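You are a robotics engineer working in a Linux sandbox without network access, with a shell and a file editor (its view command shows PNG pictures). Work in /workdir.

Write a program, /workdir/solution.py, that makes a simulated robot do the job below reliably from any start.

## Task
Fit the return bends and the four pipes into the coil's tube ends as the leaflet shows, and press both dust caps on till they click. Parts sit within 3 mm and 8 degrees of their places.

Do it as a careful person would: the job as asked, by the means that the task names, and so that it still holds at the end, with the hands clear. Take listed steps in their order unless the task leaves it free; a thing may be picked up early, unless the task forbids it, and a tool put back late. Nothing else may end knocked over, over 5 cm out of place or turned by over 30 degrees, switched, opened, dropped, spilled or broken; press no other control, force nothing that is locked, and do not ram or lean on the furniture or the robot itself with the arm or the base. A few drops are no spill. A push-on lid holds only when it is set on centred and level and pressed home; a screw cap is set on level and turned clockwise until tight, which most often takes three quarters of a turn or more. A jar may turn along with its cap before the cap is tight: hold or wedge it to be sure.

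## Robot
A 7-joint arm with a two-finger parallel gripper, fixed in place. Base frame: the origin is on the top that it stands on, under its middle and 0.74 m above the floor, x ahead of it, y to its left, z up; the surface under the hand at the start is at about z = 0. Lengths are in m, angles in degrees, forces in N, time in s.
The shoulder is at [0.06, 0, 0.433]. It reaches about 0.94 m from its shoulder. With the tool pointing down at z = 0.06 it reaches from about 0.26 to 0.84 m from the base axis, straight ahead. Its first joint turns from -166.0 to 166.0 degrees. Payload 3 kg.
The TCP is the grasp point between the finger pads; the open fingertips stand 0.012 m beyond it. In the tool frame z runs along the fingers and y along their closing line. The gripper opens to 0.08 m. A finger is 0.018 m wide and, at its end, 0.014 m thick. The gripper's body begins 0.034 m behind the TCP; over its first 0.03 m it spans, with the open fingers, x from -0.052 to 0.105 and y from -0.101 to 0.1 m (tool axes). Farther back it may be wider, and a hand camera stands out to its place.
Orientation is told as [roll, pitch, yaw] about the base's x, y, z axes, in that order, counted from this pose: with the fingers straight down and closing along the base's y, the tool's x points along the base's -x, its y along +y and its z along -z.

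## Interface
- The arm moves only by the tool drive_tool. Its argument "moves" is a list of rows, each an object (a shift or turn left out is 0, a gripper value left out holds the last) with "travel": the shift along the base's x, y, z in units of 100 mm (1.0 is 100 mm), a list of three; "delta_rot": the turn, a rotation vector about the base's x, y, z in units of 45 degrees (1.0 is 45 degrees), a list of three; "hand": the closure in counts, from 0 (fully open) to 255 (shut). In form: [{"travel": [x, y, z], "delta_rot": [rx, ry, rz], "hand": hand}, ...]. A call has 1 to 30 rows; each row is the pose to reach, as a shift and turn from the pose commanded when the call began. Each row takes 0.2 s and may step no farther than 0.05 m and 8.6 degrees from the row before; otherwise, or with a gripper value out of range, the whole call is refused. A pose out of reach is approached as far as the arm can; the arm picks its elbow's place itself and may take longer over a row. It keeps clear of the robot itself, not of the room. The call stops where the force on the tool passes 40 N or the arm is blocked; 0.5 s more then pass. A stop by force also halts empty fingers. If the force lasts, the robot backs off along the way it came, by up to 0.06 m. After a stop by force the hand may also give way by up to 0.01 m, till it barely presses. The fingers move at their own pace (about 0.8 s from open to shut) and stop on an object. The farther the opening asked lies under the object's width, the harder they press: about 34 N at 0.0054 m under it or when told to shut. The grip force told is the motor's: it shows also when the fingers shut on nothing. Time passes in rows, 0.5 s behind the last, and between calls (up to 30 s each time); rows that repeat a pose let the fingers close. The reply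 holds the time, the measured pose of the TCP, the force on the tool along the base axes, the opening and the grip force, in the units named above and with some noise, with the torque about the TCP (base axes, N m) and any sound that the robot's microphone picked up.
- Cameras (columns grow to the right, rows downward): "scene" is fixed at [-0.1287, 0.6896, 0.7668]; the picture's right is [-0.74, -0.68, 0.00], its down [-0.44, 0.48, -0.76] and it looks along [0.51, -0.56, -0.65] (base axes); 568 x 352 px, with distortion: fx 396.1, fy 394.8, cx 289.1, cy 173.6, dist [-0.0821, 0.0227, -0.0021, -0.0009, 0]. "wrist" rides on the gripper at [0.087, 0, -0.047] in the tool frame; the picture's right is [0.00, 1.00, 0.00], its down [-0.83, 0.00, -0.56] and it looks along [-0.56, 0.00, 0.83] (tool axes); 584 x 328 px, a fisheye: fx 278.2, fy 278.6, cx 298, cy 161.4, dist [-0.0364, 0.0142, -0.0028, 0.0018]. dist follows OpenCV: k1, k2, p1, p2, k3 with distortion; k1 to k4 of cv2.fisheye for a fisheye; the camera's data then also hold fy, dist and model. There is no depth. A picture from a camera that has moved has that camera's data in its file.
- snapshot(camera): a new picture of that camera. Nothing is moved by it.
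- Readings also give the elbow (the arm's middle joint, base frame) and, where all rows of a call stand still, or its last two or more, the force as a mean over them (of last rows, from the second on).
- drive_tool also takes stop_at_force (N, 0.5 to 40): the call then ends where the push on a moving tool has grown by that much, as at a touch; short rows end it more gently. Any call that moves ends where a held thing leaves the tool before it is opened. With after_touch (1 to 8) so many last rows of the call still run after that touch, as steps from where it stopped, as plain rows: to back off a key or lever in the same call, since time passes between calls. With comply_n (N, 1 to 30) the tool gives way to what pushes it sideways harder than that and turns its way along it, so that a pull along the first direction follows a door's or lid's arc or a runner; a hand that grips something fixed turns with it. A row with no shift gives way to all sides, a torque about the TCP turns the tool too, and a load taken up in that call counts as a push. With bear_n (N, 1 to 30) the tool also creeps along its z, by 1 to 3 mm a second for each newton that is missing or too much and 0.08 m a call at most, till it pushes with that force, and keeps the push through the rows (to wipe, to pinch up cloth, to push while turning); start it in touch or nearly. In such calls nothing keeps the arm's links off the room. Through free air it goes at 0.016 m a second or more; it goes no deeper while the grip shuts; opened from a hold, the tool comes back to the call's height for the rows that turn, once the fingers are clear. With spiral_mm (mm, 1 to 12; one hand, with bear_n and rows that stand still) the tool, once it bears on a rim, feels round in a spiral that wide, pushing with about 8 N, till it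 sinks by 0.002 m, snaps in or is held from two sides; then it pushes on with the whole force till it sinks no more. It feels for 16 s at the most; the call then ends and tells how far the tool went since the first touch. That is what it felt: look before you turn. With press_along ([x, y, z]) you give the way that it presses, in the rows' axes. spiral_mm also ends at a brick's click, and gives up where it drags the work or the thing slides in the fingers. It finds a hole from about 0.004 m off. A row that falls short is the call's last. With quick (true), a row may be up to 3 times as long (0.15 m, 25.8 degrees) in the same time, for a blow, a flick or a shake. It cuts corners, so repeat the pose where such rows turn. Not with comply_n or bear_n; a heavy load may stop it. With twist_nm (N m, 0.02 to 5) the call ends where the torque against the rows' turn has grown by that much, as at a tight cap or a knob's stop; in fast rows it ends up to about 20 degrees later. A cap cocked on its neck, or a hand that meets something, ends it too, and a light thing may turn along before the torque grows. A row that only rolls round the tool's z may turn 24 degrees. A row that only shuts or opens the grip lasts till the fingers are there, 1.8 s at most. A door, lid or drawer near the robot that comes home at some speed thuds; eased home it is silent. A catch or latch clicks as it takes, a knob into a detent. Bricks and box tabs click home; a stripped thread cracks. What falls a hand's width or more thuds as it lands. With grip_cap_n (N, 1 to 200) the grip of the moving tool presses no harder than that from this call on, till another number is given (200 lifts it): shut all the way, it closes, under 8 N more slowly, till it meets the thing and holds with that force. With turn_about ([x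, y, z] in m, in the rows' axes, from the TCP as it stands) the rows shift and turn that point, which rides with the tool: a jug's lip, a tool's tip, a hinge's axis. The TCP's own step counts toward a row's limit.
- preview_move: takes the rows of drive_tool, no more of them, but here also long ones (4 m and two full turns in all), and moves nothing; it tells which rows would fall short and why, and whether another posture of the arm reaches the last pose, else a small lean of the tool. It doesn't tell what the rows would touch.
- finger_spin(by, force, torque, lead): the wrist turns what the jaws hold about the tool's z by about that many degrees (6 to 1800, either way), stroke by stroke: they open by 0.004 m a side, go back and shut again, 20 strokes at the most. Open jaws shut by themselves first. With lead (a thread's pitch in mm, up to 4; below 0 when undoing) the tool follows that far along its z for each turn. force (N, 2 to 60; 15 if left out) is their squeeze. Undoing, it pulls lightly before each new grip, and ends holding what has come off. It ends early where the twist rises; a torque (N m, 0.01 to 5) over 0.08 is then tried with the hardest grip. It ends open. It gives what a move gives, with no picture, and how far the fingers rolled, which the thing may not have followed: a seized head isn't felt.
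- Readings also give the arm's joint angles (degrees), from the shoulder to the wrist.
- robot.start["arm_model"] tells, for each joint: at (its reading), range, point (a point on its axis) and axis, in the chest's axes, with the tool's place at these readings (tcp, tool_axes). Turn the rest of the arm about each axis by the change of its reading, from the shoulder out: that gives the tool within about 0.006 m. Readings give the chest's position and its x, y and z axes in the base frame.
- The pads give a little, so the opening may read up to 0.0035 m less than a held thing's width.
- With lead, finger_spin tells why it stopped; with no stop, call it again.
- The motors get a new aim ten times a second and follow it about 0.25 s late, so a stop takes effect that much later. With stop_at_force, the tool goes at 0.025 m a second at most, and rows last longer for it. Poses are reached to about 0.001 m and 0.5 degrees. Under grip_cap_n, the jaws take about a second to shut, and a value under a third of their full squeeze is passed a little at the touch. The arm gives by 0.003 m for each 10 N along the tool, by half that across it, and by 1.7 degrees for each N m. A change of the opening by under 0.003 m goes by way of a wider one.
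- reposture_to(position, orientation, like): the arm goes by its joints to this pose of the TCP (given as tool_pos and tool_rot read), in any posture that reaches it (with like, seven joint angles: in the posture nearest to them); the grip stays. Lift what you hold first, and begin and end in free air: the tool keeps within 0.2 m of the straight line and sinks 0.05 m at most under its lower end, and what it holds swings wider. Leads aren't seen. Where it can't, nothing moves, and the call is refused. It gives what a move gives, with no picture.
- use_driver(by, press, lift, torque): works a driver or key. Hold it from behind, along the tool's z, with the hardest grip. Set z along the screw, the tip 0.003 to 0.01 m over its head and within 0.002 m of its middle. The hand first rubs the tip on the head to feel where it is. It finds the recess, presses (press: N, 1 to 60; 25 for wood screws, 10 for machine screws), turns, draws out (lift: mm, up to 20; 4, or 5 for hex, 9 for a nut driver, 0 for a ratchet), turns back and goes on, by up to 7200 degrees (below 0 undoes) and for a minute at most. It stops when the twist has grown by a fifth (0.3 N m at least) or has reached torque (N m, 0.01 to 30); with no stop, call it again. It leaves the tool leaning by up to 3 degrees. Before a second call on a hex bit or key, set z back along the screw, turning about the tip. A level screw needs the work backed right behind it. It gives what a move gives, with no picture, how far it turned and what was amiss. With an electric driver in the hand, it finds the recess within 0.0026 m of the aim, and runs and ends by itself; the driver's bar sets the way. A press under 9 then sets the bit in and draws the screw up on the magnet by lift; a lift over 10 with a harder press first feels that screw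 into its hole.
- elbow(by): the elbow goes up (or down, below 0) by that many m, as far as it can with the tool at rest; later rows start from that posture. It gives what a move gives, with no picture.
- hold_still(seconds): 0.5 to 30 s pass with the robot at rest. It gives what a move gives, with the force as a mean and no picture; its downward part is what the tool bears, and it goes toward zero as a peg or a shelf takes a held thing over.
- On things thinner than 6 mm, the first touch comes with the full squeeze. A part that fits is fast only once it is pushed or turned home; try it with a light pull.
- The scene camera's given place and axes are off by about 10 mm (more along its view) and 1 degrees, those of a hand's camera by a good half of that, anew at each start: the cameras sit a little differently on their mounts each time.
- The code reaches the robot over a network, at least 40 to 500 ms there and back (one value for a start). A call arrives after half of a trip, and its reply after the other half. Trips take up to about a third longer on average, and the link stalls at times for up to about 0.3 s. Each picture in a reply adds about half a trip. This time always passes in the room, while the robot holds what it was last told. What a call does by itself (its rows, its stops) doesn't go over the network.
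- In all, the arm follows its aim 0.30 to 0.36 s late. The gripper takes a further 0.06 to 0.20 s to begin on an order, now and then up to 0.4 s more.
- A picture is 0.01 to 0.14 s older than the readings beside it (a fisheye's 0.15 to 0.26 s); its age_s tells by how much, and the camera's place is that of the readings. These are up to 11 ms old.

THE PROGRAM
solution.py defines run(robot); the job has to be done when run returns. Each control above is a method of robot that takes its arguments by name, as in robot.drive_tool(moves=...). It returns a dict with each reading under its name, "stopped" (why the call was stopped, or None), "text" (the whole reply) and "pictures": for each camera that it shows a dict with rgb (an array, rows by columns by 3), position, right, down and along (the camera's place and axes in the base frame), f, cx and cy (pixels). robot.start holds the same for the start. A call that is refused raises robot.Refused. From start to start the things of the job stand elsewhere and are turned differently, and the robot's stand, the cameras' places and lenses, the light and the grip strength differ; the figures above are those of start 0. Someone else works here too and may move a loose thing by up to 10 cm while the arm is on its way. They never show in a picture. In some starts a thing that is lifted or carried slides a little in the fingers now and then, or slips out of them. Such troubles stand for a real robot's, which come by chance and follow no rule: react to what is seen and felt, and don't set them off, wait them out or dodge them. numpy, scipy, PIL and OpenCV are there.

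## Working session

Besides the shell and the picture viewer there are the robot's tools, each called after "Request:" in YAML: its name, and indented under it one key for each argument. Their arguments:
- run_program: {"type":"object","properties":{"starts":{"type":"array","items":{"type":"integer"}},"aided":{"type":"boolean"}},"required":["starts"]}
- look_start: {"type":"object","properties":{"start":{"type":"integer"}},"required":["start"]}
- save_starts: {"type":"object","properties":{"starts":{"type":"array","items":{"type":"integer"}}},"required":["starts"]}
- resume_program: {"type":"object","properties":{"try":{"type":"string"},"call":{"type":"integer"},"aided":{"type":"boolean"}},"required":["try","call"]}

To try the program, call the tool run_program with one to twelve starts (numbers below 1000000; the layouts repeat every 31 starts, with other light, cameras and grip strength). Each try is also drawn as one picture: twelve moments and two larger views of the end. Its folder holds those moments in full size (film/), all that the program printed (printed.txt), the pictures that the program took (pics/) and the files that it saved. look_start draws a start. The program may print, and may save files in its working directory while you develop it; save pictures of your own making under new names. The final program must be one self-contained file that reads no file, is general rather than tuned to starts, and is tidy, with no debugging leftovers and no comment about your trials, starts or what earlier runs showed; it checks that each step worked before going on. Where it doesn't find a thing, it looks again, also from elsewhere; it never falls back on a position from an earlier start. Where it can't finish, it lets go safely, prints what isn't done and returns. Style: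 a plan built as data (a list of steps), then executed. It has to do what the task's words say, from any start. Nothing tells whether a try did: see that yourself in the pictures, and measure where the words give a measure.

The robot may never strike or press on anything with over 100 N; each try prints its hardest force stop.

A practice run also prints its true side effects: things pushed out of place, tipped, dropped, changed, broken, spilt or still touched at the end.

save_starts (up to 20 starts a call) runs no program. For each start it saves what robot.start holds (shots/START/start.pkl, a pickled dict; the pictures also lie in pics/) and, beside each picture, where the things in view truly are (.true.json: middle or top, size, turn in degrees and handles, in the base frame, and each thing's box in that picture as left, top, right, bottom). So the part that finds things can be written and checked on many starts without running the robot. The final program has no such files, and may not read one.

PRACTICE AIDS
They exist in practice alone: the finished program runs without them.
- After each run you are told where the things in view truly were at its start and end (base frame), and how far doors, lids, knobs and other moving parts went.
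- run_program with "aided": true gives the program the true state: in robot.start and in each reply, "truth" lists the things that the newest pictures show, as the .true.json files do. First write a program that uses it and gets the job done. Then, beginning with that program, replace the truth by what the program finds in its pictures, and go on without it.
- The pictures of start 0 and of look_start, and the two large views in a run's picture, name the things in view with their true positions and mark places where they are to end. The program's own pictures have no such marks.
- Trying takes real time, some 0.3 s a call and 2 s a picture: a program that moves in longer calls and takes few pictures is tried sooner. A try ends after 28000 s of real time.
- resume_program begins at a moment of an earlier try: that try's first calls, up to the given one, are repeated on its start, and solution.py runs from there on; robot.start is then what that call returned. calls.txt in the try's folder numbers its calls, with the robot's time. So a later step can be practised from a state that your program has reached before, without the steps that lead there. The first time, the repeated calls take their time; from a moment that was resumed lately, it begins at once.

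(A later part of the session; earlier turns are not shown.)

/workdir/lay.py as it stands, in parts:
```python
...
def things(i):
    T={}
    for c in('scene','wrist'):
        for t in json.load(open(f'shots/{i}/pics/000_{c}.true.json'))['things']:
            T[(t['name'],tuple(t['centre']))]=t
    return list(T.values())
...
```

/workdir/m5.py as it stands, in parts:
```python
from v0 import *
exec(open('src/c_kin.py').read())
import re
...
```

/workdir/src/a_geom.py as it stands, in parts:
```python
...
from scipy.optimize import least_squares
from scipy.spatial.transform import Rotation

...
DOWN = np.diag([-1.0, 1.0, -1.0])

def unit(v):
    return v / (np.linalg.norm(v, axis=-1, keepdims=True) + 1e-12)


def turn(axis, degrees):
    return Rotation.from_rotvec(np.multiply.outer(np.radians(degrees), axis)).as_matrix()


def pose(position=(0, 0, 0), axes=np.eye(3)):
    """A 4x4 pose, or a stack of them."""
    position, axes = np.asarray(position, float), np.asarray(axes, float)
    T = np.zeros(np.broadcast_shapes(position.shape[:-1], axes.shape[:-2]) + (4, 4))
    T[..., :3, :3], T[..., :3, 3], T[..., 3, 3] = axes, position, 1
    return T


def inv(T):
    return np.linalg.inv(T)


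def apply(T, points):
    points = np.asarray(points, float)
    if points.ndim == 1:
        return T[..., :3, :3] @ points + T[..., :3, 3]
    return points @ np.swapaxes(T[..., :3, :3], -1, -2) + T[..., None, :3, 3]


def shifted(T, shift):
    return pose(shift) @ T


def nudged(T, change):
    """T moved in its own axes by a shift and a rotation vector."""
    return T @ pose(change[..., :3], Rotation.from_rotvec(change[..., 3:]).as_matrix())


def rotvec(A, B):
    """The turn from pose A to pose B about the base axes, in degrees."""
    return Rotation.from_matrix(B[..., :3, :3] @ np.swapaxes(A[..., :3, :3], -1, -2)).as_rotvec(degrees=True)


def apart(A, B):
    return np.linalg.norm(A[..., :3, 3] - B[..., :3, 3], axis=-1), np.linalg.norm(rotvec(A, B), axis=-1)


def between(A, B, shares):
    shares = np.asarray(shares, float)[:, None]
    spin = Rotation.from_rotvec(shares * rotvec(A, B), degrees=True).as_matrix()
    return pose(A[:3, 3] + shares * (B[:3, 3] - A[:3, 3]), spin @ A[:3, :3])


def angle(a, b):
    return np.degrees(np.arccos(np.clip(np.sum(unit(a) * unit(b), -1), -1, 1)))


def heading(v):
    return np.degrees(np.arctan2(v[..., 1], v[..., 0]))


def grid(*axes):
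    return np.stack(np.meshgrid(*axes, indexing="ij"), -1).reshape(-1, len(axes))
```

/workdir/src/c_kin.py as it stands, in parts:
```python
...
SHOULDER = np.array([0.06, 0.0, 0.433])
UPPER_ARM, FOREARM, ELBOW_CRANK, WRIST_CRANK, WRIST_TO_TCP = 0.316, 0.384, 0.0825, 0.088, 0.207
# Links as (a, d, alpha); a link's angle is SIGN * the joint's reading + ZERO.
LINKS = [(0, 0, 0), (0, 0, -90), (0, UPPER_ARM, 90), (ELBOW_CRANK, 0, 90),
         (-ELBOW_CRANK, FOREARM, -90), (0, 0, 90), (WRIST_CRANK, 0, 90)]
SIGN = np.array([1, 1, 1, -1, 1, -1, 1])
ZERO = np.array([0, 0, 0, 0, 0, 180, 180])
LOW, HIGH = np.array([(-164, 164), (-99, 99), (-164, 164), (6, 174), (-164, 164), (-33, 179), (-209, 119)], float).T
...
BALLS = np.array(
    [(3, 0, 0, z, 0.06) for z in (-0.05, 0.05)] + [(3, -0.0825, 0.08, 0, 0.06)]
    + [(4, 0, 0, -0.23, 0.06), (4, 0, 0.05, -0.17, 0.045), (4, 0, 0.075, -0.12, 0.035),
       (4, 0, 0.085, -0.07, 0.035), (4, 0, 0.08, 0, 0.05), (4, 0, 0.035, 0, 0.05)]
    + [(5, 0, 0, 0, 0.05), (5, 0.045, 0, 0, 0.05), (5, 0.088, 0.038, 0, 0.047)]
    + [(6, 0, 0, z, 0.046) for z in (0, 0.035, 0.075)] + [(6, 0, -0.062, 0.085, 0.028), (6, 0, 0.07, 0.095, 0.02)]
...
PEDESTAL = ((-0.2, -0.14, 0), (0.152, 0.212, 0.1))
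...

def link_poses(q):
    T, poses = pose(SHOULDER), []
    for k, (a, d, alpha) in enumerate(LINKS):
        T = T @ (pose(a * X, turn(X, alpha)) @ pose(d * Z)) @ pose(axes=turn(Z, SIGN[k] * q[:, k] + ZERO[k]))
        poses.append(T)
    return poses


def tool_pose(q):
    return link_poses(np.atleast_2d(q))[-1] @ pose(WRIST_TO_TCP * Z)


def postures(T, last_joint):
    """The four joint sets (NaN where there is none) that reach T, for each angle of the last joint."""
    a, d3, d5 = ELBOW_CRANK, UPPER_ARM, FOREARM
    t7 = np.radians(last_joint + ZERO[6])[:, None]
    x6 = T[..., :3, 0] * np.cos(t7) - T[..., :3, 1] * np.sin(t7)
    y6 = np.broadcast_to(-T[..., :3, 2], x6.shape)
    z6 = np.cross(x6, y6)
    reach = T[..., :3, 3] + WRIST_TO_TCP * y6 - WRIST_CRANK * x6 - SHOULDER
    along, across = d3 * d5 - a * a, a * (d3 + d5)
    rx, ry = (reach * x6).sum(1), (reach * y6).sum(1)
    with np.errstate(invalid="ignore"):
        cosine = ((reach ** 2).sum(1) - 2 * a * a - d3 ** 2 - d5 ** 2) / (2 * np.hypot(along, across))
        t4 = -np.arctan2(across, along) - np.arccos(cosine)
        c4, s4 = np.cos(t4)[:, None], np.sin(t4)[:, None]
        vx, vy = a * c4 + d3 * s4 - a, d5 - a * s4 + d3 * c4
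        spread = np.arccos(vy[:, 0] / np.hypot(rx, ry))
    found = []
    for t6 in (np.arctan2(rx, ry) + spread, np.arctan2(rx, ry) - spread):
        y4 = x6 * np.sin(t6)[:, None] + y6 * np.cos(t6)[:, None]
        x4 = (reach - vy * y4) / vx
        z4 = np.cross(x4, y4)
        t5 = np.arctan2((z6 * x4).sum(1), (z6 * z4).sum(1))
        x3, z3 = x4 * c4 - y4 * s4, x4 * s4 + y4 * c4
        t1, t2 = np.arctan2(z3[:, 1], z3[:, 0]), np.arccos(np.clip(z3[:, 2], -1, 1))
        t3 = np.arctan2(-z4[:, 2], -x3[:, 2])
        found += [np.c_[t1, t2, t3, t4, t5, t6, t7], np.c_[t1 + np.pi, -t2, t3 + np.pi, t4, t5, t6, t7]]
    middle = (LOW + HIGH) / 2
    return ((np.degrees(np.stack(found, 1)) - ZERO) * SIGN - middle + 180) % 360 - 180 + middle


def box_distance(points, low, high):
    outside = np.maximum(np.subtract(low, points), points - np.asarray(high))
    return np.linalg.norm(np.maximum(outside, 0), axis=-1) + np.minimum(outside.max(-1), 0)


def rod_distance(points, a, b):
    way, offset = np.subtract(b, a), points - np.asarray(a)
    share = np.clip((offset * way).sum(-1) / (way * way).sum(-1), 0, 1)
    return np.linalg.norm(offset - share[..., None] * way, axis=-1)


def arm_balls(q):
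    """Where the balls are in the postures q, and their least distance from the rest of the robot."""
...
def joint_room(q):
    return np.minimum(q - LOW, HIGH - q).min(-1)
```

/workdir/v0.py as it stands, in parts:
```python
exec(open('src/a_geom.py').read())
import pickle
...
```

```bash
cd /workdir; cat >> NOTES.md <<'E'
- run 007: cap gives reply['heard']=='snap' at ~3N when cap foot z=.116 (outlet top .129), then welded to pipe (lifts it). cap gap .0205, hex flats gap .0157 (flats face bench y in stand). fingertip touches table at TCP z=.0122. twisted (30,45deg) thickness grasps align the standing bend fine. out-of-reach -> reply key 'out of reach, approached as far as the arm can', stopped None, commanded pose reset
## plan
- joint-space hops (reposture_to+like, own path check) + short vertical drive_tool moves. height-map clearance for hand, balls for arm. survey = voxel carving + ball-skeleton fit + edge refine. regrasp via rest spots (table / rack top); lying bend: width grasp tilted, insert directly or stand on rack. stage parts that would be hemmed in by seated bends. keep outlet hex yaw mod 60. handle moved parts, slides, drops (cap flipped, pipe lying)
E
cat > src/b_model.py <<'E'

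# ---------------------------------------------------------------- the coil and its parts
# The bench frame lies on the bench under the coil's middle: x towards the cards, y to the left.

PITCH, ROW_SPACING = 0.03175, 0.0275
RIM_Z, SEAT_Z, CAP_SEAT_Z = 0.0736, 0.062, 0.116
FRONT, BACK = -0.5, 0.5
RACK_Z, STAND_FOOT_Z = 0.012, 0.006
CARD_SLOPE, CARD_TOP, WALL_X = 1.96, 0.27, 0.4
PAD_Z = 0.003  # the middle of the finger pads, along the tool's z


def both_sides(low, high):
    return [(low, high), ((low[0], -high[1], low[2]), (high[0], -low[1], high[2]))]


BRACKETS = both_sides((-0.029, 0.203, 0), (0.029, 0.218, 0.026))
STANDS = both_sides((0.03, 0.362, 0), (0.12, 0.398, 0.016))
FIXTURES = ([((-0.051, -0.227, 0), (0.051, 0.227, 0.008)), ((-0.03, -0.203, 0), (0.03, 0.203, 0.056))]
            + BRACKETS + STANDS + both_sides((-0.04, 0.263, 0), (0.16, 0.325, RACK_Z)))


def tube(row, column, z=RIM_Z):
    return np.array([row * ROW_SPACING, (column - 5.5 - row / 2) * PITCH, z])


def ring(radius, z, flats=0):
    a = np.radians(np.arange(0, 360, 15))
    if flats:
        radius = radius / np.cos(a % (2 * np.pi / flats) - np.pi / flats)
    return np.c_[radius * np.cos(a), radius * np.sin(a), np.full(len(a), z)] / 1000


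def loft(rings):
    """Convex pieces between successive rings."""
    return np.array([np.r_[a, b] for a, b in zip(rings, rings[1:]) if np.abs(a.mean(0) - b.mean(0)).max() > 1e-5])


def lathe(*profile):
    return loft([ring(*point) for point in profile])


def arch(degrees):
    return pose(0.022 * Z, turn(Y, -degrees)) @ pose(PITCH / 2 * X)


@dataclass(eq=False)
class Grasp:
    tool: np.ndarray  # the tool's pose in the part's frame
    width: float
    cost: float
    aligns: bool = False  # the closing fingers turn a standing part into line
    inserts: bool = True


def grasps(spot, yaws, tilts, depths, width, cost=0.0, **traits):
    """Grasps that close across a spot, lean about their closing line and hold it at some depth of the pads."""
    return [Grasp(pose(spot, turn(Z, yaw) @ turn(Y, tilt) @ DOWN) @ pose(-depth * Z), width,
                  cost + min(abs(tilt), 60) / 45 + (abs(depth - PAD_Z) / 0.006) ** 2, **traits)
            for yaw in yaws for tilt in tilts for depth in depths]


@dataclass(eq=False)
class Kind:
    name: str
    count: int
    pieces: np.ndarray  # its shape as convex pieces, the foot at the origin
    balls: np.ndarray  # its shape as balls: x, y, z, radius
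    symmetry: int  # a turn about its z by this many degrees changes nothing
    rests: list  # its stable poses on a level top, from upright to the most awkward
    grasps: list

    @property
    def middle(self):
        return np.average(self.balls[:, :3], 0, self.balls[:, 3] ** 2)


TUBES = np.array([tube(row, column) for row in (FRONT, BACK) for column in range(12)])
TUBE_END = lathe((6.05, -17.5), (6.4, -12), (6.5, -3.6), (8.7, -0.3), (8.7, 0))
LEG = lathe((6, 0), (6, 11), (6, 22))
BEND = Kind(
    "return bend", 10,
    np.r_[LEG + PITCH / 2 * X, LEG - PITCH / 2 * X, loft([apply(arch(a), ring(6, 0)) for a in range(0, 181, 15)])],
    np.array([(side * PITCH / 2, 0, z, 0.006) for side in (1, -1) for z in (0.005, 0.011, 0.017)]
             + [(*arch(a)[:3, 3], 0.006) for a in np.linspace(0, 180, 9)]),
    180, [pose(), pose((0, 0.022, 0.006), turn(X, 90))],
    grasps((0, 0, 0.0235), (90, 270), range(-40, 41, 10), [PAD_Z, 0.007], 0.0438)
    + grasps((0, 0, 0.021), (90, 270), range(-80, 81, 5), [0.008, 0.0105], 0.0438)
    + grasps((0, 0, 0.0375), (0, 180), range(-45, 46, 15), [PAD_Z, 0.007], 0.012, 0.4, aligns=True)
    + [grasp for side in (1, -1) for grasp in grasps((side * PITCH / 2, 0, 0.012), (90, 270), range(-135, 136, 15),
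                                                     [0.008, 0.0105], 0.012, 2.0, inserts=False)]
    + grasps((0, 0, 0.016), (90, 270), (-135, -120, -105, -90, 90, 105, 120, 135), [0.008, 0.0105], 0.0438,
             inserts=False))
OUTLET = Kind(
    "outlet pipe", 2,
    lathe((6, 0), (6, 15), (6, 30), (6, 45), (8, 45, 6), (8, 53, 6), (7.5, 53), (7.5, 65), (6, 67)),
    np.array([(0, 0, z, 0.006 if z < 0.047 else 0.0075) for z in np.linspace(0.005, 0.061, 10)]),
    60, [pose(), pose((0, 0.035, 0.006), turn(X, 87.5))],
    grasps((0, 0, 0.049), range(0, 360, 60), range(-45, 46, 15), [PAD_Z], 0.016)
    + grasps((0, 0, 0.031), range(30, 360, 60), (-90, -65, -55, -45, 45, 55, 65, 90), [0.007, 0.0095], 0.012, 1.0))
INLET = Kind(
    "thin inlet pipe", 2,
    lathe((6, 0), (6, 13), (6, 26), (6, 40), (2.3, 50), (2.3, 62), (2.3, 73), (1.3, 76)),
    np.array([(0, 0, z, 0.006) for z in np.linspace(0.005, 0.039, 7)]
             + [(0, 0, z, 0.0025) for z in np.linspace(0.048, 0.074, 6)]),
    30, [pose(), pose((0, 0.03, 0.006), turn(X, 90))],
    grasps((0, 0, 0.04), range(0, 360, 30), (-15, 0, 15), [0.004], 0.012)
    + grasps((0, 0, 0.036), range(0, 360, 30), (-45, -30, 30, 45), [PAD_Z], 0.012)
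    + grasps((0, 0, 0.031), (90, 270), (-90, -65, -55, -45, 45, 55, 65, 90), [0.008, 0.0105], 0.012, 1.0))
CAP = Kind(
    "dust cap", 2, lathe((10.6, 0), (10.6, 15.6)),
    np.array([(*point, 0.005) for z in (4.5, 11.1) for point in ring(6, z)[::3]]),
    30, [pose(), pose((0, 0.008, 0.0106), turn(X, 90)), pose(0.0156 * Z, turn(X, 180))],
    grasps((0, 0, 0.012), range(0, 360, 30), range(-45, 46, 15), [PAD_Z, 0.006], 0.021)
    + grasps((0, 0, 0.009), (90, 270), (-90, -75, -65, -55, -45, 45, 55, 65, 75, 90), [0.006], 0.021, 0.5)
    + grasps((0, 0, 0.007), range(0, 360, 30), (-155, -135, 135, 155, 180), [0.008], 0.021, inserts=False))
KINDS = [BEND, OUTLET, INLET, CAP]
STAND_HOLES = [(kind, (x, y, STAND_FOOT_Z)) for kind, x in ((INLET, 0.05), (OUTLET, 0.1)) for y in (-0.38, 0.38)]


@dataclass(eq=False)
class Place:
    name: str
    kind: Kind
    pose: np.ndarray  # in the bench frame


@dataclass(eq=False)
class Part:
    kind: Kind
    pose: np.ndarray  # in the base frame
    place: Place = None  # where it has been fitted

    @property
    def middle(self):
        return apply(self.pose, self.kind.middle)

    @property
    def pieces(self):
        return apply(self.pose, self.kind.pieces)

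E
python3 - <<'E'
s=open('src/c_kin.py').read()
a=s.index('def link_poses'); b=s.index('def tool_pose')
s=s[:a]+'''def link_poses(q):
    spin = np.radians(SIGN * q + ZERO)[:, :, None]
    cos, sin, T, poses = np.cos(spin), np.sin(spin), np.tile(pose(SHOULDER), (len(q), 1, 1)), []
    for k, link in enumerate(LINKS):
        T = (T.reshape(-1, 4) @ link).reshape(-1, 4, 4)
        x, y = T[:, :, 0].copy(), T[:, :, 1].copy()
        T[:, :, 0], T[:, :, 1] = x * cos[:, k] + y * sin[:, k], y * cos[:, k] - x * sin[:, k]
        poses.append(T)
    return poses


'''+s[b:]
a=s.index('# Links as'); b=s.index('SIGN =')
s=s[:a]+'''LINKS = [pose(a * X, turn(X, alpha)) @ pose(d * Z)
         for a, d, alpha in [(0, 0, 0), (0, 0, -90), (0, UPPER_ARM, 90), (ELBOW_CRANK, 0, 90),
                             (-ELBOW_CRANK, FOREARM, -90), (0, 0, 90), (WRIST_CRANK, 0, 90)]]
# A link's angle is SIGN * the joint's reading + ZERO.
'''+s[b:]
s=s.replace('''def postures(T, last_joint):
    """The four joint sets (NaN where there is none) that reach T, for each angle of the last joint."""
    a, d3, d5 = ELBOW_CRANK, UPPER_ARM, FOREARM
    t7 = np.radians(last_joint + ZERO[6])[:, None]
''','''def postures(T, swings):
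    """The four joint sets (NaN where there is none) that reach T, for each swing of the wrist round the tool."""
    a, d3, d5 = ELBOW_CRANK, UPPER_ARM, FOREARM
    t7 = np.radians(swings - heading(-apply(inv(T), SHOULDER)))[:, None]
''')
s=s.replace('''def box_distance''','''def follow(q, T):
    """The postures that q become when the tool moves a short way to T with the least joint motion."""
    for _ in range(3):
        links = np.stack(link_poses(q), 1)
        tool = links[:, -1] @ pose(WRIST_TO_TCP * Z)
        axes = links[:, :, :3, 2]
        rates = np.concatenate([np.cross(axes, tool[:, None, :3, 3] - links[:, :, :3, 3]), axes], 2)
        spin = np.cross(tool[:, :3, :3], T[None, :3, :3], axis=1).sum(2) / 2
        error = np.c_[T[:3, 3] - tool[:, :3, 3], spin][:, :, None]
        q = q + np.degrees(rates @ np.linalg.solve(rates.swapaxes(1, 2) @ rates + 1e-5 * np.eye(6), error))[:, :, 0]
    return q, np.abs(error).max((1, 2)) < 0.002


def box_distance''')
s=s.replace('''    return np.linalg.norm(np.maximum(outside, 0), axis=-1) + np.minimum(outside.max(-1), 0)''','''    return length(np.maximum(outside, 0))''')
s=s.replace('''    share = np.clip((offset * way).sum(-1) / (way * way).sum(-1), 0, 1)
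    return np.linalg.norm(offset - share[..., None] * way, axis=-1)''','''    return length(offset - np.clip(dot(offset, way) / dot(way, way), 0, 1)[..., None] * way)''')
s=s.replace("(reach * x6).sum(1), (reach * y6).sum(1)","dot(reach, x6), dot(reach, y6)").replace("(reach ** 2).sum(1)","dot(reach, reach)").replace("(z6 * x4).sum(1), (z6 * z4).sum(1)","dot(z6, x4), dot(z6, z4)")
s+='''
def shell(low, high, spacing):
    """Points all over a box's faces."""
    points = grid(*[np.linspace(a, b, int(np.ceil((b - a) / spacing)) + 1) for a, b in zip(low, high)])
    return points[((points == low) | (points == high)).any(1)]


# The hand in the tool frame. FINGER is the left one, shut.
CAMERA_MOUNT = pose((0.087, 0, -0.047), turn(Y, -34.2) @ turn(Z, 90))
FINGER = shell((-0.009, 0, -0.036), (0.009, 0.014, 0.012), 0.0036)
FINGER[:, 0] *= np.interp(FINGER[:, 2], (-0.024, -0.005), (1.17, 1))
FINGER[:, 1] *= np.interp(FINGER[:, 2], (-0.024, -0.005), (1.85, 1))
BODY = np.r_[shell((-0.02, -0.101, -0.1), (0.02, 0.101, -0.036), 0.011),
             shell((-0.053, -0.017, -0.08), (-0.02, 0.017, -0.042), 0.011),
             apply(CAMERA_MOUNT, shell((-0.015, -0.015, -0.03), (0.015, 0.015, 0.001), 0.008)),
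             apply(pose((0.02, 0, -0.095), turn(Y, -24)), shell((0, -0.008, -0.008), (0.075, 0.008, 0.008), 0.011)),
             shell((-0.028, -0.088, -0.145), (0.028, -0.04, -0.1), 0.016),
             shell((-0.008, 0.04, -0.125), (0.008, 0.1, -0.1), 0.016),
             np.concatenate([ring(46, z) for z in range(-170, -99, 14)])]


def finger_points(gap):
    left = FINGER + np.multiply.outer(gap, Y / 2)[..., None, :]
    return np.concatenate([left, left * (1, -1, 1)], -2)


def hand_boxes(gap):
    boxes = [((-0.022, -0.103, -0.1), (0.022, 0.103, -0.033))]
    for thick, start, end in ((0.0155, -0.007, 0.0125), (0.022, -0.016, -0.005), (0.028, -0.036, -0.013)):
        boxes += both_sides((-0.0105, gap / 2 + 0.001, start), (0.0105, gap / 2 + thick, end))
    return boxes

'''
open('src/c_kin.py','w').write(s)
s=open('src/a_geom.py').read()
s=s.replace('''def unit(v):
    return v / (np.linalg.norm(v, axis=-1, keepdims=True) + 1e-12)
''','''def dot(a, b):
    return np.einsum("...i,...i", a, b)


def length(v):
    return np.sqrt(dot(v, v))


def unit(v):
    return v / (length(v)[..., None] + 1e-12)
''').replace("np.linalg.norm(A[..., :3, 3] - B[..., :3, 3], axis=-1), np.linalg.norm(rotvec(A, B), axis=-1)","length(A[..., :3, 3] - B[..., :3, 3]), length(rotvec(A, B))").replace("np.sum(unit(a) * unit(b), -1)","dot(unit(a), unit(b))")
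s=s.replace("from scipy.spatial.t","from scipy.sparse.csgraph import dijkstra\nfrom scipy.spatial.t")
s+='''
def shortfall(value, least, ample):
    """0 where the value is ample, rising to 1 at the least allowed, and infinite below that."""
    return np.where(value >= least, np.clip((ample - value) / (ample - least), 0, 1) ** 2, np.inf)

'''
open('src/a_geom.py','w').write(s)
E
cat > src/d_room.py <<'E'

# ---------------------------------------------------------------- room to move

MAP_CORNER, MAP_SIZE = np.array([-0.55, -0.8]), (1000, 1600)  # maps of the bench have 1 mm cells
MARGINS = np.array([0, 1, 2, 3, 5, 8, 13, 20])  # mm
SWINGS = np.r_[-180:-14:7.5, -10, -6, -3, -1, 0, 1, 3, 6, 10, 15:180:7.5]


def corners(low, high):
    return grid(*zip(low, high))


@dataclass(eq=False)
class Bench:
    frame: np.ndarray
    card_foot: np.ndarray = field(default_factory=lambda: np.full(MAP_SIZE[1], 0.15))  # x for each map column
    bare: np.ndarray = field(default_factory=lambda: np.zeros((0, 3)))  # points well inside the bench top

    def local(self, points):
        return apply(inv(self.frame), points)

    def cells(self, points):
        local = self.local(points)
        rows, columns = [np.clip(np.rint((local[..., k] - MAP_CORNER[k]) * 1000).astype(int), 0, MAP_SIZE[k] - 1)
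                         for k in (0, 1)]
        return rows, columns, local[..., 2]

    def heights(self, solids):
        """A map of the heights, in 0.1 mm, of the cards, the fixtures and further convex solids."""
        x, y = [MAP_CORNER[k] + np.arange(MAP_SIZE[k], dtype=np.float32) / 1000 for k in (0, 1)]
        cards = (np.clip((x[:, None] - self.card_foot) * CARD_SLOPE, 0, CARD_TOP) * 1e4).astype(np.int16)
        cards[(x[:, None] > WALL_X) | ((x[:, None] > WALL_X - 0.08) & (np.abs(y) > 0.6))] = 15000
        solids = [corners(*box) for box in FIXTURES] + [self.local(s) for s in [corners(*PEDESTAL), *solids]]
        tops = np.zeros(MAP_SIZE, np.int16)
        for solid in sorted(solids, key=lambda s: s[:, 2].max()):
            hull = cv2.convexHull(np.int32((solid[:, :2] - MAP_CORNER)[:, ::-1] * 16000))
            cv2.fillConvexPoly(tops, hull, int(solid[:, 2].max() * 1e4), shift=4)
        return np.maximum(tops, cards)


@dataclass(eq=False)
class Stop:
    """A pose of the tool that is reached straight down from a posture in free air."""
    tool: np.ndarray
    gap: float
    cost: float
    hover: np.ndarray = None


class Room:
    """Clearances of the hand and the arm among the fixtures and the given parts."""

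    def __init__(self, bench, parts):
        self.bench = bench
        self.heights = bench.heights([piece for part in parts for piece in part.pieces])
        grown, layers = np.where(self.heights > 0, self.heights, np.int16(-1000)), []
        for mm in range(MARGINS[-1] + 1):
            if mm in MARGINS:
                layers.append(grown + np.int16(10 * mm))
            grown = cv2.dilate(grown, cv2.getStructuringElement((cv2.MORPH_CROSS, cv2.MORPH_RECT)[mm % 2], (3, 3)))
        self.layers = layers

    def height(self, points):
        return self.heights[self.bench.cells(points)[:2]] / 1e4

    def clearance(self, points):
        """For each set of points: its distance from the things on the bench (negative: it hits), and its height."""
        rows, columns, z = self.bench.cells(points)
        gaps = np.full(len(points), MARGINS[-1] / 1000)
        sets, lowest = np.broadcast_to(np.arange(len(points))[:, None], z.shape), z.min(1)
        for layer, mm in zip(self.layers[::-1], [*MARGINS[-2::-1], -1]):
            within = z * 1e4 < layer[rows, columns]
            rows, columns, z, sets = rows[within], columns[within], z[within], sets[within]
            gaps[sets] = mm / 1000
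        return gaps, lowest

    def body_cost(self, tools):
        gap, height = self.clearance(apply(tools, BODY))
        return 2.5 * shortfall(np.minimum(gap, height), 0.003, 0.016)

    def finger_cost(self, tools, gaps):
        gap, height = self.clearance(apply(tools, finger_points(gaps)))
        return 2.5 * shortfall(gap, 0, 0.004) + 0.5 * shortfall(height, 0.0005, 0.002)

    def hand_gap(self, tools, load):
        return np.minimum(*self.clearance(apply(tools, np.r_[BODY, load])))

    def arm_gaps(self, q):
        """The arm's distance from the robot itself, and that of its forearm and wrist from the room."""
        balls, own = arm_balls(q)
        arm = BALLS[:, 0] < 6
        p = self.bench.local(balls[:, arm])
        card = ((self.bench.card_foot.min() - p[..., 0]) * CARD_SLOPE + p[..., 2]) / np.hypot(CARD_SLOPE, 1)
        boxes = [((-0.03, -0.2, 0), (0.03, 0.2, 0.14))] + both_sides((0.04, 0.37, 0), (0.11, 0.39, 0.085))
        boxes += both_sides((WALL_X - 0.08, 0.6, 0), (WALL_X, 0.9, 2))
        gaps = [p[..., 2] - 0.03, WALL_X - p[..., 0], np.maximum(card, p[..., 2] - CARD_TOP)]
        return own, (np.min(gaps + [box_distance(p, *box) for box in boxes], 0) - BALLS[arm, 4]).min(1)

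    def strain(self, q):
        """How awkward each posture is."""
        own, room = self.arm_gaps(q)
        elbow_room = np.minimum(2.5 * (HIGH[3] - q[:, 3]), (q[:, 3] - 30) / 2)
        other_room = np.delete(np.minimum(q - LOW, HIGH - q), 3, 1).min(1)
        return (3 * shortfall(np.minimum(elbow_room, other_room), 2, 16) + 5 * shortfall(own, 0.012, 0.06)
                + 3 * shortfall(room, 0.01, 0.05) + 0.25 * (q[:, 2] / 90) ** 2 + 0.4 * (q[:, 4] / 90) ** 2)

    def approach(self, tool, load, near):
        """The cost of the best way straight down to a pose, and the posture in which that way begins."""
        lifts = np.arange(0.06, 0.19, 0.02)
        gaps = self.hand_gap(shifted(tool, np.outer(lifts, Z)), load)
        lift = lifts[np.argmax(gaps - 0.06 * lifts)]
        q = postures(tool, SWINGS).reshape(-1, 7)
        q = q[joint_room(q) > 0.8]
        cost = np.zeros(len(q))
        for height in np.linspace(0, lift, int(lift / 0.035) + 2):
            if not len(q):
                return np.inf, None
            higher, reached = follow(q, shifted(tool, height * Z)) if height else (q, True)
            cost = np.maximum(cost, self.strain(higher) + shortfall(-np.abs(higher - q).max(1), -30, -10))
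            keep = reached & np.isfinite(cost)
            q, cost = higher[keep], cost[keep]
        if not len(q):
            return np.inf, None
        cost = cost + np.abs(q - near).max(1) / 500
        return cost.min(), q[cost.argmin()]

    def route(self, start, goal, load, rng):
        """Postures through which straight joint moves lead from start to goal, or None."""
        def gaps(q):
            return np.c_[(*self.arm_gaps(q), self.hand_gap(shifted(tool_pose(q), -0.01 * Z), load))]

        ample = np.array([0.045, 0.03, 0.02])
        ends = np.array([start, goal])
        at_ends = gaps(ends) - 0.002

        def free(q):
            away = np.abs(q[:, None] - ends).max(2)[:, :, None]
            return (gaps(q) >= np.minimum((at_ends + np.maximum(away - 4, 0) * 0.0006).min(1), ample)).all(1)

        def passable(a, b):
            return free(np.linspace(a, b, int(np.abs((b - a) / (2, 2, 2, 2, 4, 4, 6)).max()) + 2)).all()

        if passable(start, goal):
            return [goal]
        for spread in (8, 20, 45):
            shares = rng.choice([0, 0, 0.25, 0.5, 0.75, 1, 1], (120, 1))
            nodes = start + shares * (goal - start) + rng.normal(0, spread, (120, 7))
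            nodes[:, 3] -= spread
            nodes = np.clip(nodes, LOW + 4, HIGH - 4)
            nodes = np.r_[ends, nodes[free(nodes) & (nodes[:, 3] > 40)][:50]]
            lengths = length(nodes[:, None] - nodes) + 40
            lengths[0, 1] = lengths[1, 0] = 0
            checked = set()
            for _ in range(150):
                onward, path = dijkstra(lengths, indices=1, return_predecessors=True)[1], [0]
                while onward[path[-1]] >= 0:
                    path.append(onward[path[-1]])
                if path[-1] != 1:
                    break
                for a, b in zip(path, path[1:]):
                    if (a, b) not in checked and not passable(nodes[a], nodes[b]):
                        lengths[a, b] = lengths[b, a] = 0
                        break
                    checked.add((a, b))
                else:
                    return list(nodes[path[1:]])
        return None

    def viewpoints(self, targets, distance, load, rng, tries=1500):
        """Easy postures in which the wrist camera looks at one of the targets from about that far."""
        cameras = (turn(Z, rng.uniform(0, 360, tries)) @ turn(X, 50 * np.sqrt(rng.uniform(0, 1, tries)))
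                   @ turn(Z, rng.uniform(0, 360, tries)))
        eyes = rng.choice(targets, tries) - cameras[:, :, 2] * distance * rng.uniform(0.85, 1.2, (tries, 1))
        q = postures(pose(eyes, cameras @ turn(X, -6)) @ inv(CAMERA_MOUNT), rng.normal(0, 25, tries)).reshape(-1, 7)
        q = q[joint_room(q) > 4]
        q = q[(self.strain(q) < 0.6) & (angle(tool_pose(q)[:, :3, 2], -Z) < 50)][:300]
        return q[self.hand_gap(shifted(tool_pose(q), -0.03 * Z), load) >= 0.02]

E
cat > src/e_vision.py <<'E'

# ---------------------------------------------------------------- seeing

WARM = 0.075  # copper, brass and yellow are warmer than this; all else on the bench is not
ROBOT_BOXES = [((-0.2, -0.14, 0.065), (0.152, 0.212, 0.1)), ((-0.1, -0.1, 0), (0.135, 0.1, 0.5))]


def sample(image, uv):
    flat = np.float32(uv).reshape(-1, 2)
    rows = np.zeros((len(flat) // 256 + 1, 256, 2), np.float32)
    rows.reshape(-1, 2)[:len(flat)] = flat
    return cv2.remap(image, rows, None, cv2.INTER_LINEAR).ravel()[:len(flat)].reshape(uv.shape[:-1])


def disc(radius):
    return cv2.getStructuringElement(cv2.MORPH_ELLIPSE, (2 * radius + 1,) * 2)


def behind(eye, points, boxes):
    """Which points lie in or behind one of the boxes."""
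    rays = points.reshape(-1, 3) - eye
    hidden = np.zeros(len(rays), bool)
    slowness = 1 / (rays.T + 1e-12)
    span = rays.min(0, initial=0), rays.max(0, initial=0)
    for low, high in np.array(boxes) - eye:
        if (high > span[0]).all() and (low < span[1]).all():
            a, b = low[:, None] * slowness, high[:, None] * slowness
            hidden |= np.minimum(a, b).max(0, initial=0) < np.maximum(a, b).min(0, initial=1)
    return hidden.reshape(points.shape[:-1])


@dataclass(eq=False)
class Camera:
    """What all views of a run share."""
    mount: np.ndarray = field(default_factory=CAMERA_MOUNT.copy)
    greens: list = field(default_factory=list)  # the bench top's colour in each picture
    bench: Bench = None

    def balanced(self, rgb):
        """The picture without its colour cast, judged by the green bench top."""
        pixels = np.float32(rgb[::4, ::4].reshape(-1, 3))
        green = pixels[(pixels[:, 1] > 1.15 * pixels[:, 0] + 8) & (pixels[:, 1] > pixels[:, 2])]
        if len(green) > len(pixels) / 8:
            self.greens.append(np.median(green / green[:, 1:2], 0))
        return rgb * np.float32((0.7, 1, 0.86) / np.median(self.greens, 0) if self.greens else (1, 1, 1))


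class View:
    """One picture of the wrist camera."""

    def __init__(self, camera, picture, tool, gap):
        self.camera, self.tool, self.gap = camera, tool, gap
        self.focal, self.centre = np.array([picture["f"], picture["fy"]]), np.array([picture["cx"], picture["cy"]])
        self.distortion = np.r_[picture["dist"][::-1], 1]
        red, green, blue = cv2.split(cv2.GaussianBlur(camera.balanced(np.asarray(picture["rgb"])), (0, 0), 0.6))
        total = red + green + blue + 30
        self.glow = red - 0.25 * green - 0.75 * blue
        self.warmth = self.glow / total
        self.warm = cv2.morphologyEx(np.uint8(self.warmth > WARM), cv2.MORPH_CLOSE, disc(2))
        self.yellow = np.uint8((green - blue > 0.2 * total) & (green > 0.7 * red))
        self.green = np.uint8((green - red > 0.055 * total) & (green > blue))
        self.lit = cv2.circle(np.zeros_like(self.warm), tuple(map(int, self.centre)), int(1.02 * picture["f"]), 1, -1)
        self.lit = cv2.erode(self.lit, disc(3), borderValue=0)

    @property
    def eye(self):
        return apply(self.tool, self.camera.mount[:3, 3])

    def pixels(self, local):
        """Where points given in the camera's frame appear."""
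        aside = np.hypot(local[..., 0], local[..., 1]) + 1e-12
        off_axis = np.minimum(np.arctan2(aside, local[..., 2]), 1.5)
        scale = off_axis * np.polyval(self.distortion, off_axis ** 2) / aside
        return local[..., :2] * scale[..., None] * self.focal + self.centre

    def project(self, points):
        return self.pixels(apply(inv(self.tool @ self.camera.mount), points))

    def sees(self, points, tool=None):
        """Which points show in this picture, or would with the tool in another pose."""
        tool = self.tool if tool is None else tool
        lens = tool @ self.camera.mount
        seen = sample(self.lit, self.pixels(apply(inv(lens), points))) > 0
        screens = [(tool, hand_boxes(self.gap)), (pose(), ROBOT_BOXES)]
        for frame, boxes in screens + ([(self.camera.bench.frame, FIXTURES)] if self.camera.bench else []):
            seen[seen] = ~behind(apply(inv(frame), lens[:3, 3]), apply(inv(frame), points[seen]), boxes)
        return seen

    def paint(self, *stacks):
        """A mask of stacks of convex pieces."""
        mask = np.zeros_like(self.warm)
        for pieces in stacks:
            for uv in self.project(pieces):
                if length(uv - self.centre).min() < 1.1 * self.focal[0]:
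                    cv2.fillConvexPoly(mask, cv2.convexHull(np.int32(uv * 16)), 1, shift=4)
        return mask

    def known(self, parts):
        """A mask of the coil's own warm pieces and of the given parts."""
        fixed = [(TUBE_END + TUBES[:, None, None]).reshape(-1, 48, 3), np.array([corners(*box) for box in BRACKETS])]
        return self.paint(*[apply(self.camera.bench.frame, pieces) for pieces in fixed], *[p.pieces for p in parts])

    def strange(self, parts):
        """A mask of what is warm and none of the known things."""
        return self.warm & (1 - cv2.dilate(self.known(parts), disc(3)))

    def outline(self, pieces):
        """Points on the silhouette of a stack of convex pieces, and its outward normals there."""
        points, normals, hulls = [], [], []
        for piece, uv in zip(pieces, self.project(pieces)):
            a = cv2.convexHull(np.float32(uv), returnPoints=False)[:, 0]
            b = np.roll(a, -1)
            sides = uv[b] - uv[a]
            outward, marks = unit(sides[:, ::-1] * (1, -1)), np.r_[0, np.cumsum(length(sides))]
            share, side = np.modf(np.interp(np.arange(0, marks[-1], 2.0), marks, np.arange(len(marks))))
            side = side.astype(int) % len(a)
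            points.append(piece[a[side]] + share[:, None] * (piece[b[side]] - piece[a[side]]))
            normals.append(outward[side])
            hulls.append((outward, dot(outward, uv[a])))
        points, normals = np.concatenate(points), np.concatenate(normals)
        beside = self.project(points) + 0.15 * normals
        outer = np.all([(beside @ outward.T - offsets).max(1) > 0 for outward, offsets in hulls], 0)
        return points[outer], normals[outer]

    def edges(self, pieces, clutter, reach):
        """Matches the silhouette with the edges of warm areas, up to reach pixels away.

        Gives the matched points, their edge pixels and normals, and how many points should have shown."""
        points, normals = self.outline(pieces)
        uv = self.project(points)
        shows = self.sees(points) & (sample(clutter, uv + 3.5 * normals) == 0)
        points, normals, uv = points[shows], normals[shows], uv[shows]
        steps = np.arange(-reach - 2.5, reach + 2.6, 0.5)
        lines = uv[:, None] + steps[:, None] * normals[:, None]
        glow, warm = sample(self.glow, lines), sample(self.warmth, lines) > WARM
        fall = glow[:, 3:-7] + glow[:, 4:-6] - glow[:, 6:-4] - glow[:, 7:-3]
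        leaves = warm[:, :-10] & ~warm[:, 10:]
        rows, peak = np.arange(len(uv)), np.clip(np.argmax(fall * leaves, 1), 1, fall.shape[1] - 2)
        before, at, after = fall[rows, peak - 1], fall[rows, peak], fall[rows, peak + 1]
        found = leaves[rows, peak] & (at >= np.maximum(np.maximum(before, after), 12))
        offset = steps[peak + 5] + 0.25 * (before - after) / np.minimum(before - 2 * at + after, -1e-6)
        return points[found], (uv + offset[:, None] * normals)[found], normals[found], len(points)


def spot_coil(view):
    """How well the pattern of the 24 tube ends shows in a view (1 at best), and the bench frame that it gives."""
    cell, count = 0.004, 300
    corner = view.eye[:2] - cell * count / 2
    plane = grid(*[c + cell * np.arange(count) for c in corner], [RIM_Z - 0.007])
    seen = view.sees(plane) & (angle(view.eye - plane, Z) < 55)
    flat = np.float32((2.0 * sample(view.warm, view.project(plane)) - 1) * seen).reshape(count, count)
    flat = cv2.GaussianBlur(flat, (0, 0), 0.6)
    gaps = np.array([tube(row, column) for row in (FRONT, BACK) for column in [-1, 12, *np.arange(-0.5, 12)]])
    marks = np.r_[TUBES, gaps]
    weights = np.r_[np.full(len(TUBES), 0.5 / len(TUBES)), np.full(len(gaps), -0.5 / len(gaps))]
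    padded, best = np.pad(flat, 60), (0, None)
    for yaw in np.arange(0, 180, 1.0):
        offsets = 60 + np.rint(marks @ turn(Z, yaw).T / cell).astype(int)
        score = sum(float(w) * padded[i:i + count, j:j + count] for w, (i, j, _) in zip(weights, offsets))
        if score.max() > best[0]:
            middle = np.r_[corner + cell * np.array(np.unravel_index(score.argmax(), score.shape)), 0]
            facing = dot(turn(Z, yaw) @ X, middle - SHOULDER) > 0
            best = (score.max(), pose(middle, turn(Z, yaw if facing else yaw + 180)))
    return best


def calibrate(camera, views, reaches):
    """Fits the camera's mount and the bench frame to the tube ends. Gives the worst tube's share of matched outline."""
    def bench_frame(x):
        return pose(x[:3], turn(Z, np.degrees(x[3])))

    def misses(x):
        tubes, mount = bench_frame(x), nudged(CAMERA_MOUNT, x[4:])
        return [dot(view.pixels(apply(inv(view.tool @ mount) @ tubes, m[:, :3])) - m[:, 3:5], m[:, 5:7])
                for view, m in zip(views, matches)]

    frame, offset = camera.bench.frame, inv(CAMERA_MOUNT) @ camera.mount
    x = np.r_[frame[:3, 3], np.radians(heading(frame[:3, 0])), offset[:3, 3], np.radians(rotvec(pose(), offset))]
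    for reach in reaches:
        ends = apply(camera.bench.frame, TUBE_END + TUBES[:, None, None])
        matches, expected = [], np.zeros(len(TUBES))
        for view in views:
            clutter, rows = view.known([]), [np.zeros((0, 8))]
            for k in np.flatnonzero(view.sees(ends[:, -1, -1]) & (angle(view.eye - ends[:, -1, -1], Z) < 55)):
                points, uv, normals, count = view.edges(ends[k], clutter, reach)
                rows.append(np.c_[camera.bench.local(points), uv, normals, np.full(len(uv), k)])
                expected[k] += count
            matches.append(np.concatenate(rows))
        x = least_squares(lambda x: np.concatenate([*misses(x), x[2:3] / 0.002, x[4:7] / 0.005, x[7:] / 0.01]), x,
                          loss="soft_l1", f_scale=reach / 8, x_scale=0.001, max_nfev=15).x
        camera.bench.frame, camera.mount = bench_frame(x), nudged(CAMERA_MOUNT, x[4:])
    close = np.concatenate(matches)[np.abs(np.concatenate(misses(x))) < 1.2, 7].astype(int)
    return (np.bincount(close, minlength=len(TUBES)) / (expected + 5)).min()


def map_bench(bench, views):
    """Finds the cards' feet and the bench top's extent from where the green top shows."""
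    cell = 4
    x, y = [MAP_CORNER[k] + np.arange(0, MAP_SIZE[k], cell) / 1000 for k in (0, 1)]
    plane = apply(bench.frame, grid(x, y, [0]))
    green = np.any([sample(view.green & view.lit, view.project(plane)) for view in views], 0).reshape(len(x), len(y))
    covered = cv2.morphologyEx(np.uint8(~green), cv2.MORPH_OPEN, np.ones((12, 12), np.uint8)) > 0
    cards = (covered & (x[:, None] > 0.155)) | (x[:, None] > WALL_X)
    bench.card_foot = np.repeat(ndimage.minimum_filter1d(x[cards.argmax(0)], 3), cell) - cell / 1000
    bench.bare = plane[ndimage.distance_transform_edt(~covered).ravel() * cell > 50]


def refine(part, views, others, give, frame=None, reaches=(5, 3, 2)):
    """Fits a part's pose to its outline. Gives the pose and the share of the outline that matches (None: hidden).

    give tells how far the pose may be off along (m) and about (degrees) the axes of frame."""
    frame = pose(part.middle) if frame is None else frame
    give, change = np.r_[give[:3], np.radians(give[3:])], np.zeros(6)
    shape = apply(inv(frame), part.pieces)
    clutter = [view.known(others) for view in views]

    def misses(x):
        return np.concatenate([dot(view.project(apply(nudged(frame, x * give), points)) - uv, normals)
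                               for view, (points, uv, normals) in zip(views, matches)])

    for reach in reaches:
        at, matches, expected = nudged(frame, change * give), [], 0
        for view, mask in zip(views, clutter):
            points, uv, normals, count = view.edges(apply(at, shape), mask | view.paint(apply(at, shape)), reach)
            matches.append((apply(inv(at), points), uv, normals))
            expected += count
        if expected < 15:
            return part.pose, None
        for _ in range(4):
            miss = misses(change)
            rates = np.array([misses(change + 0.001 * step) - miss for step in np.eye(6)]) * 1000
            weighted = rates / (1 + (miss * 3 / reach) ** 2)
            change = change - np.linalg.solve(weighted @ rates.T + 2 * np.eye(6), weighted @ miss + 2 * change)
    return nudged(frame, change * give) @ inv(frame) @ part.pose, np.sum(np.abs(misses(change)) < 1.3) / expected


def clouds(views, parts, voxels):
    """Clusters of the voxels that look warm from all sides and belong to none of the known things."""
    masks = [view.strange(parts) for view in views]
    voxels = voxels[sum(sample(mask, view.project(voxels)) for view, mask in zip(views, masks)) >= 2]
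    votes, vetoes, rays = 0, 0, 0
    for view, mask in zip(views, masks):
        uv, seen = view.project(voxels), view.sees(voxels) & (length(voxels - view.eye) < 0.65)
        vote = seen & (sample(mask, uv) > 0)
        votes, rays = votes + vote, rays + unit(voxels - view.eye) * vote[:, None]
        vetoes = vetoes + (seen & (sample(cv2.dilate(view.warm, disc(1)), uv) == 0))
    voxels = voxels[(votes >= 2 + 3 * vetoes) & (length(rays) < 0.985 * votes)]
    if not len(voxels):
        return []
    cells = np.rint((voxels - voxels.min(0)) / 0.005).astype(int)
    filled = np.zeros(cells.max(0) + 1, bool)
    filled[tuple(cells.T)] = True
    labels = ndimage.label(filled, np.ones((3, 3, 3)))[0][tuple(cells.T)]
    found = [voxels[labels == label] for label in np.flatnonzero(np.bincount(labels) >= 20)]
    return sorted(found, key=len, reverse=True)


def best_views(views, points, count=5):
    """The nearest views of the points, from different sides."""
    middle = points.mean(0)
    rays = np.array([view.eye - middle for view in views])
    merit = np.array([view.sees(points).mean() ** 2 for view in views]) / length(rays) * (length(rays) < 0.65)
    chosen = []
    while len(chosen) < count and merit.max() > 0.1:
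        chosen.append(merit.argmax())
        merit = merit * np.clip(angle(rays, rays[chosen[-1]]) / 30, 0, 1)
    return [views[k] for k in chosen]


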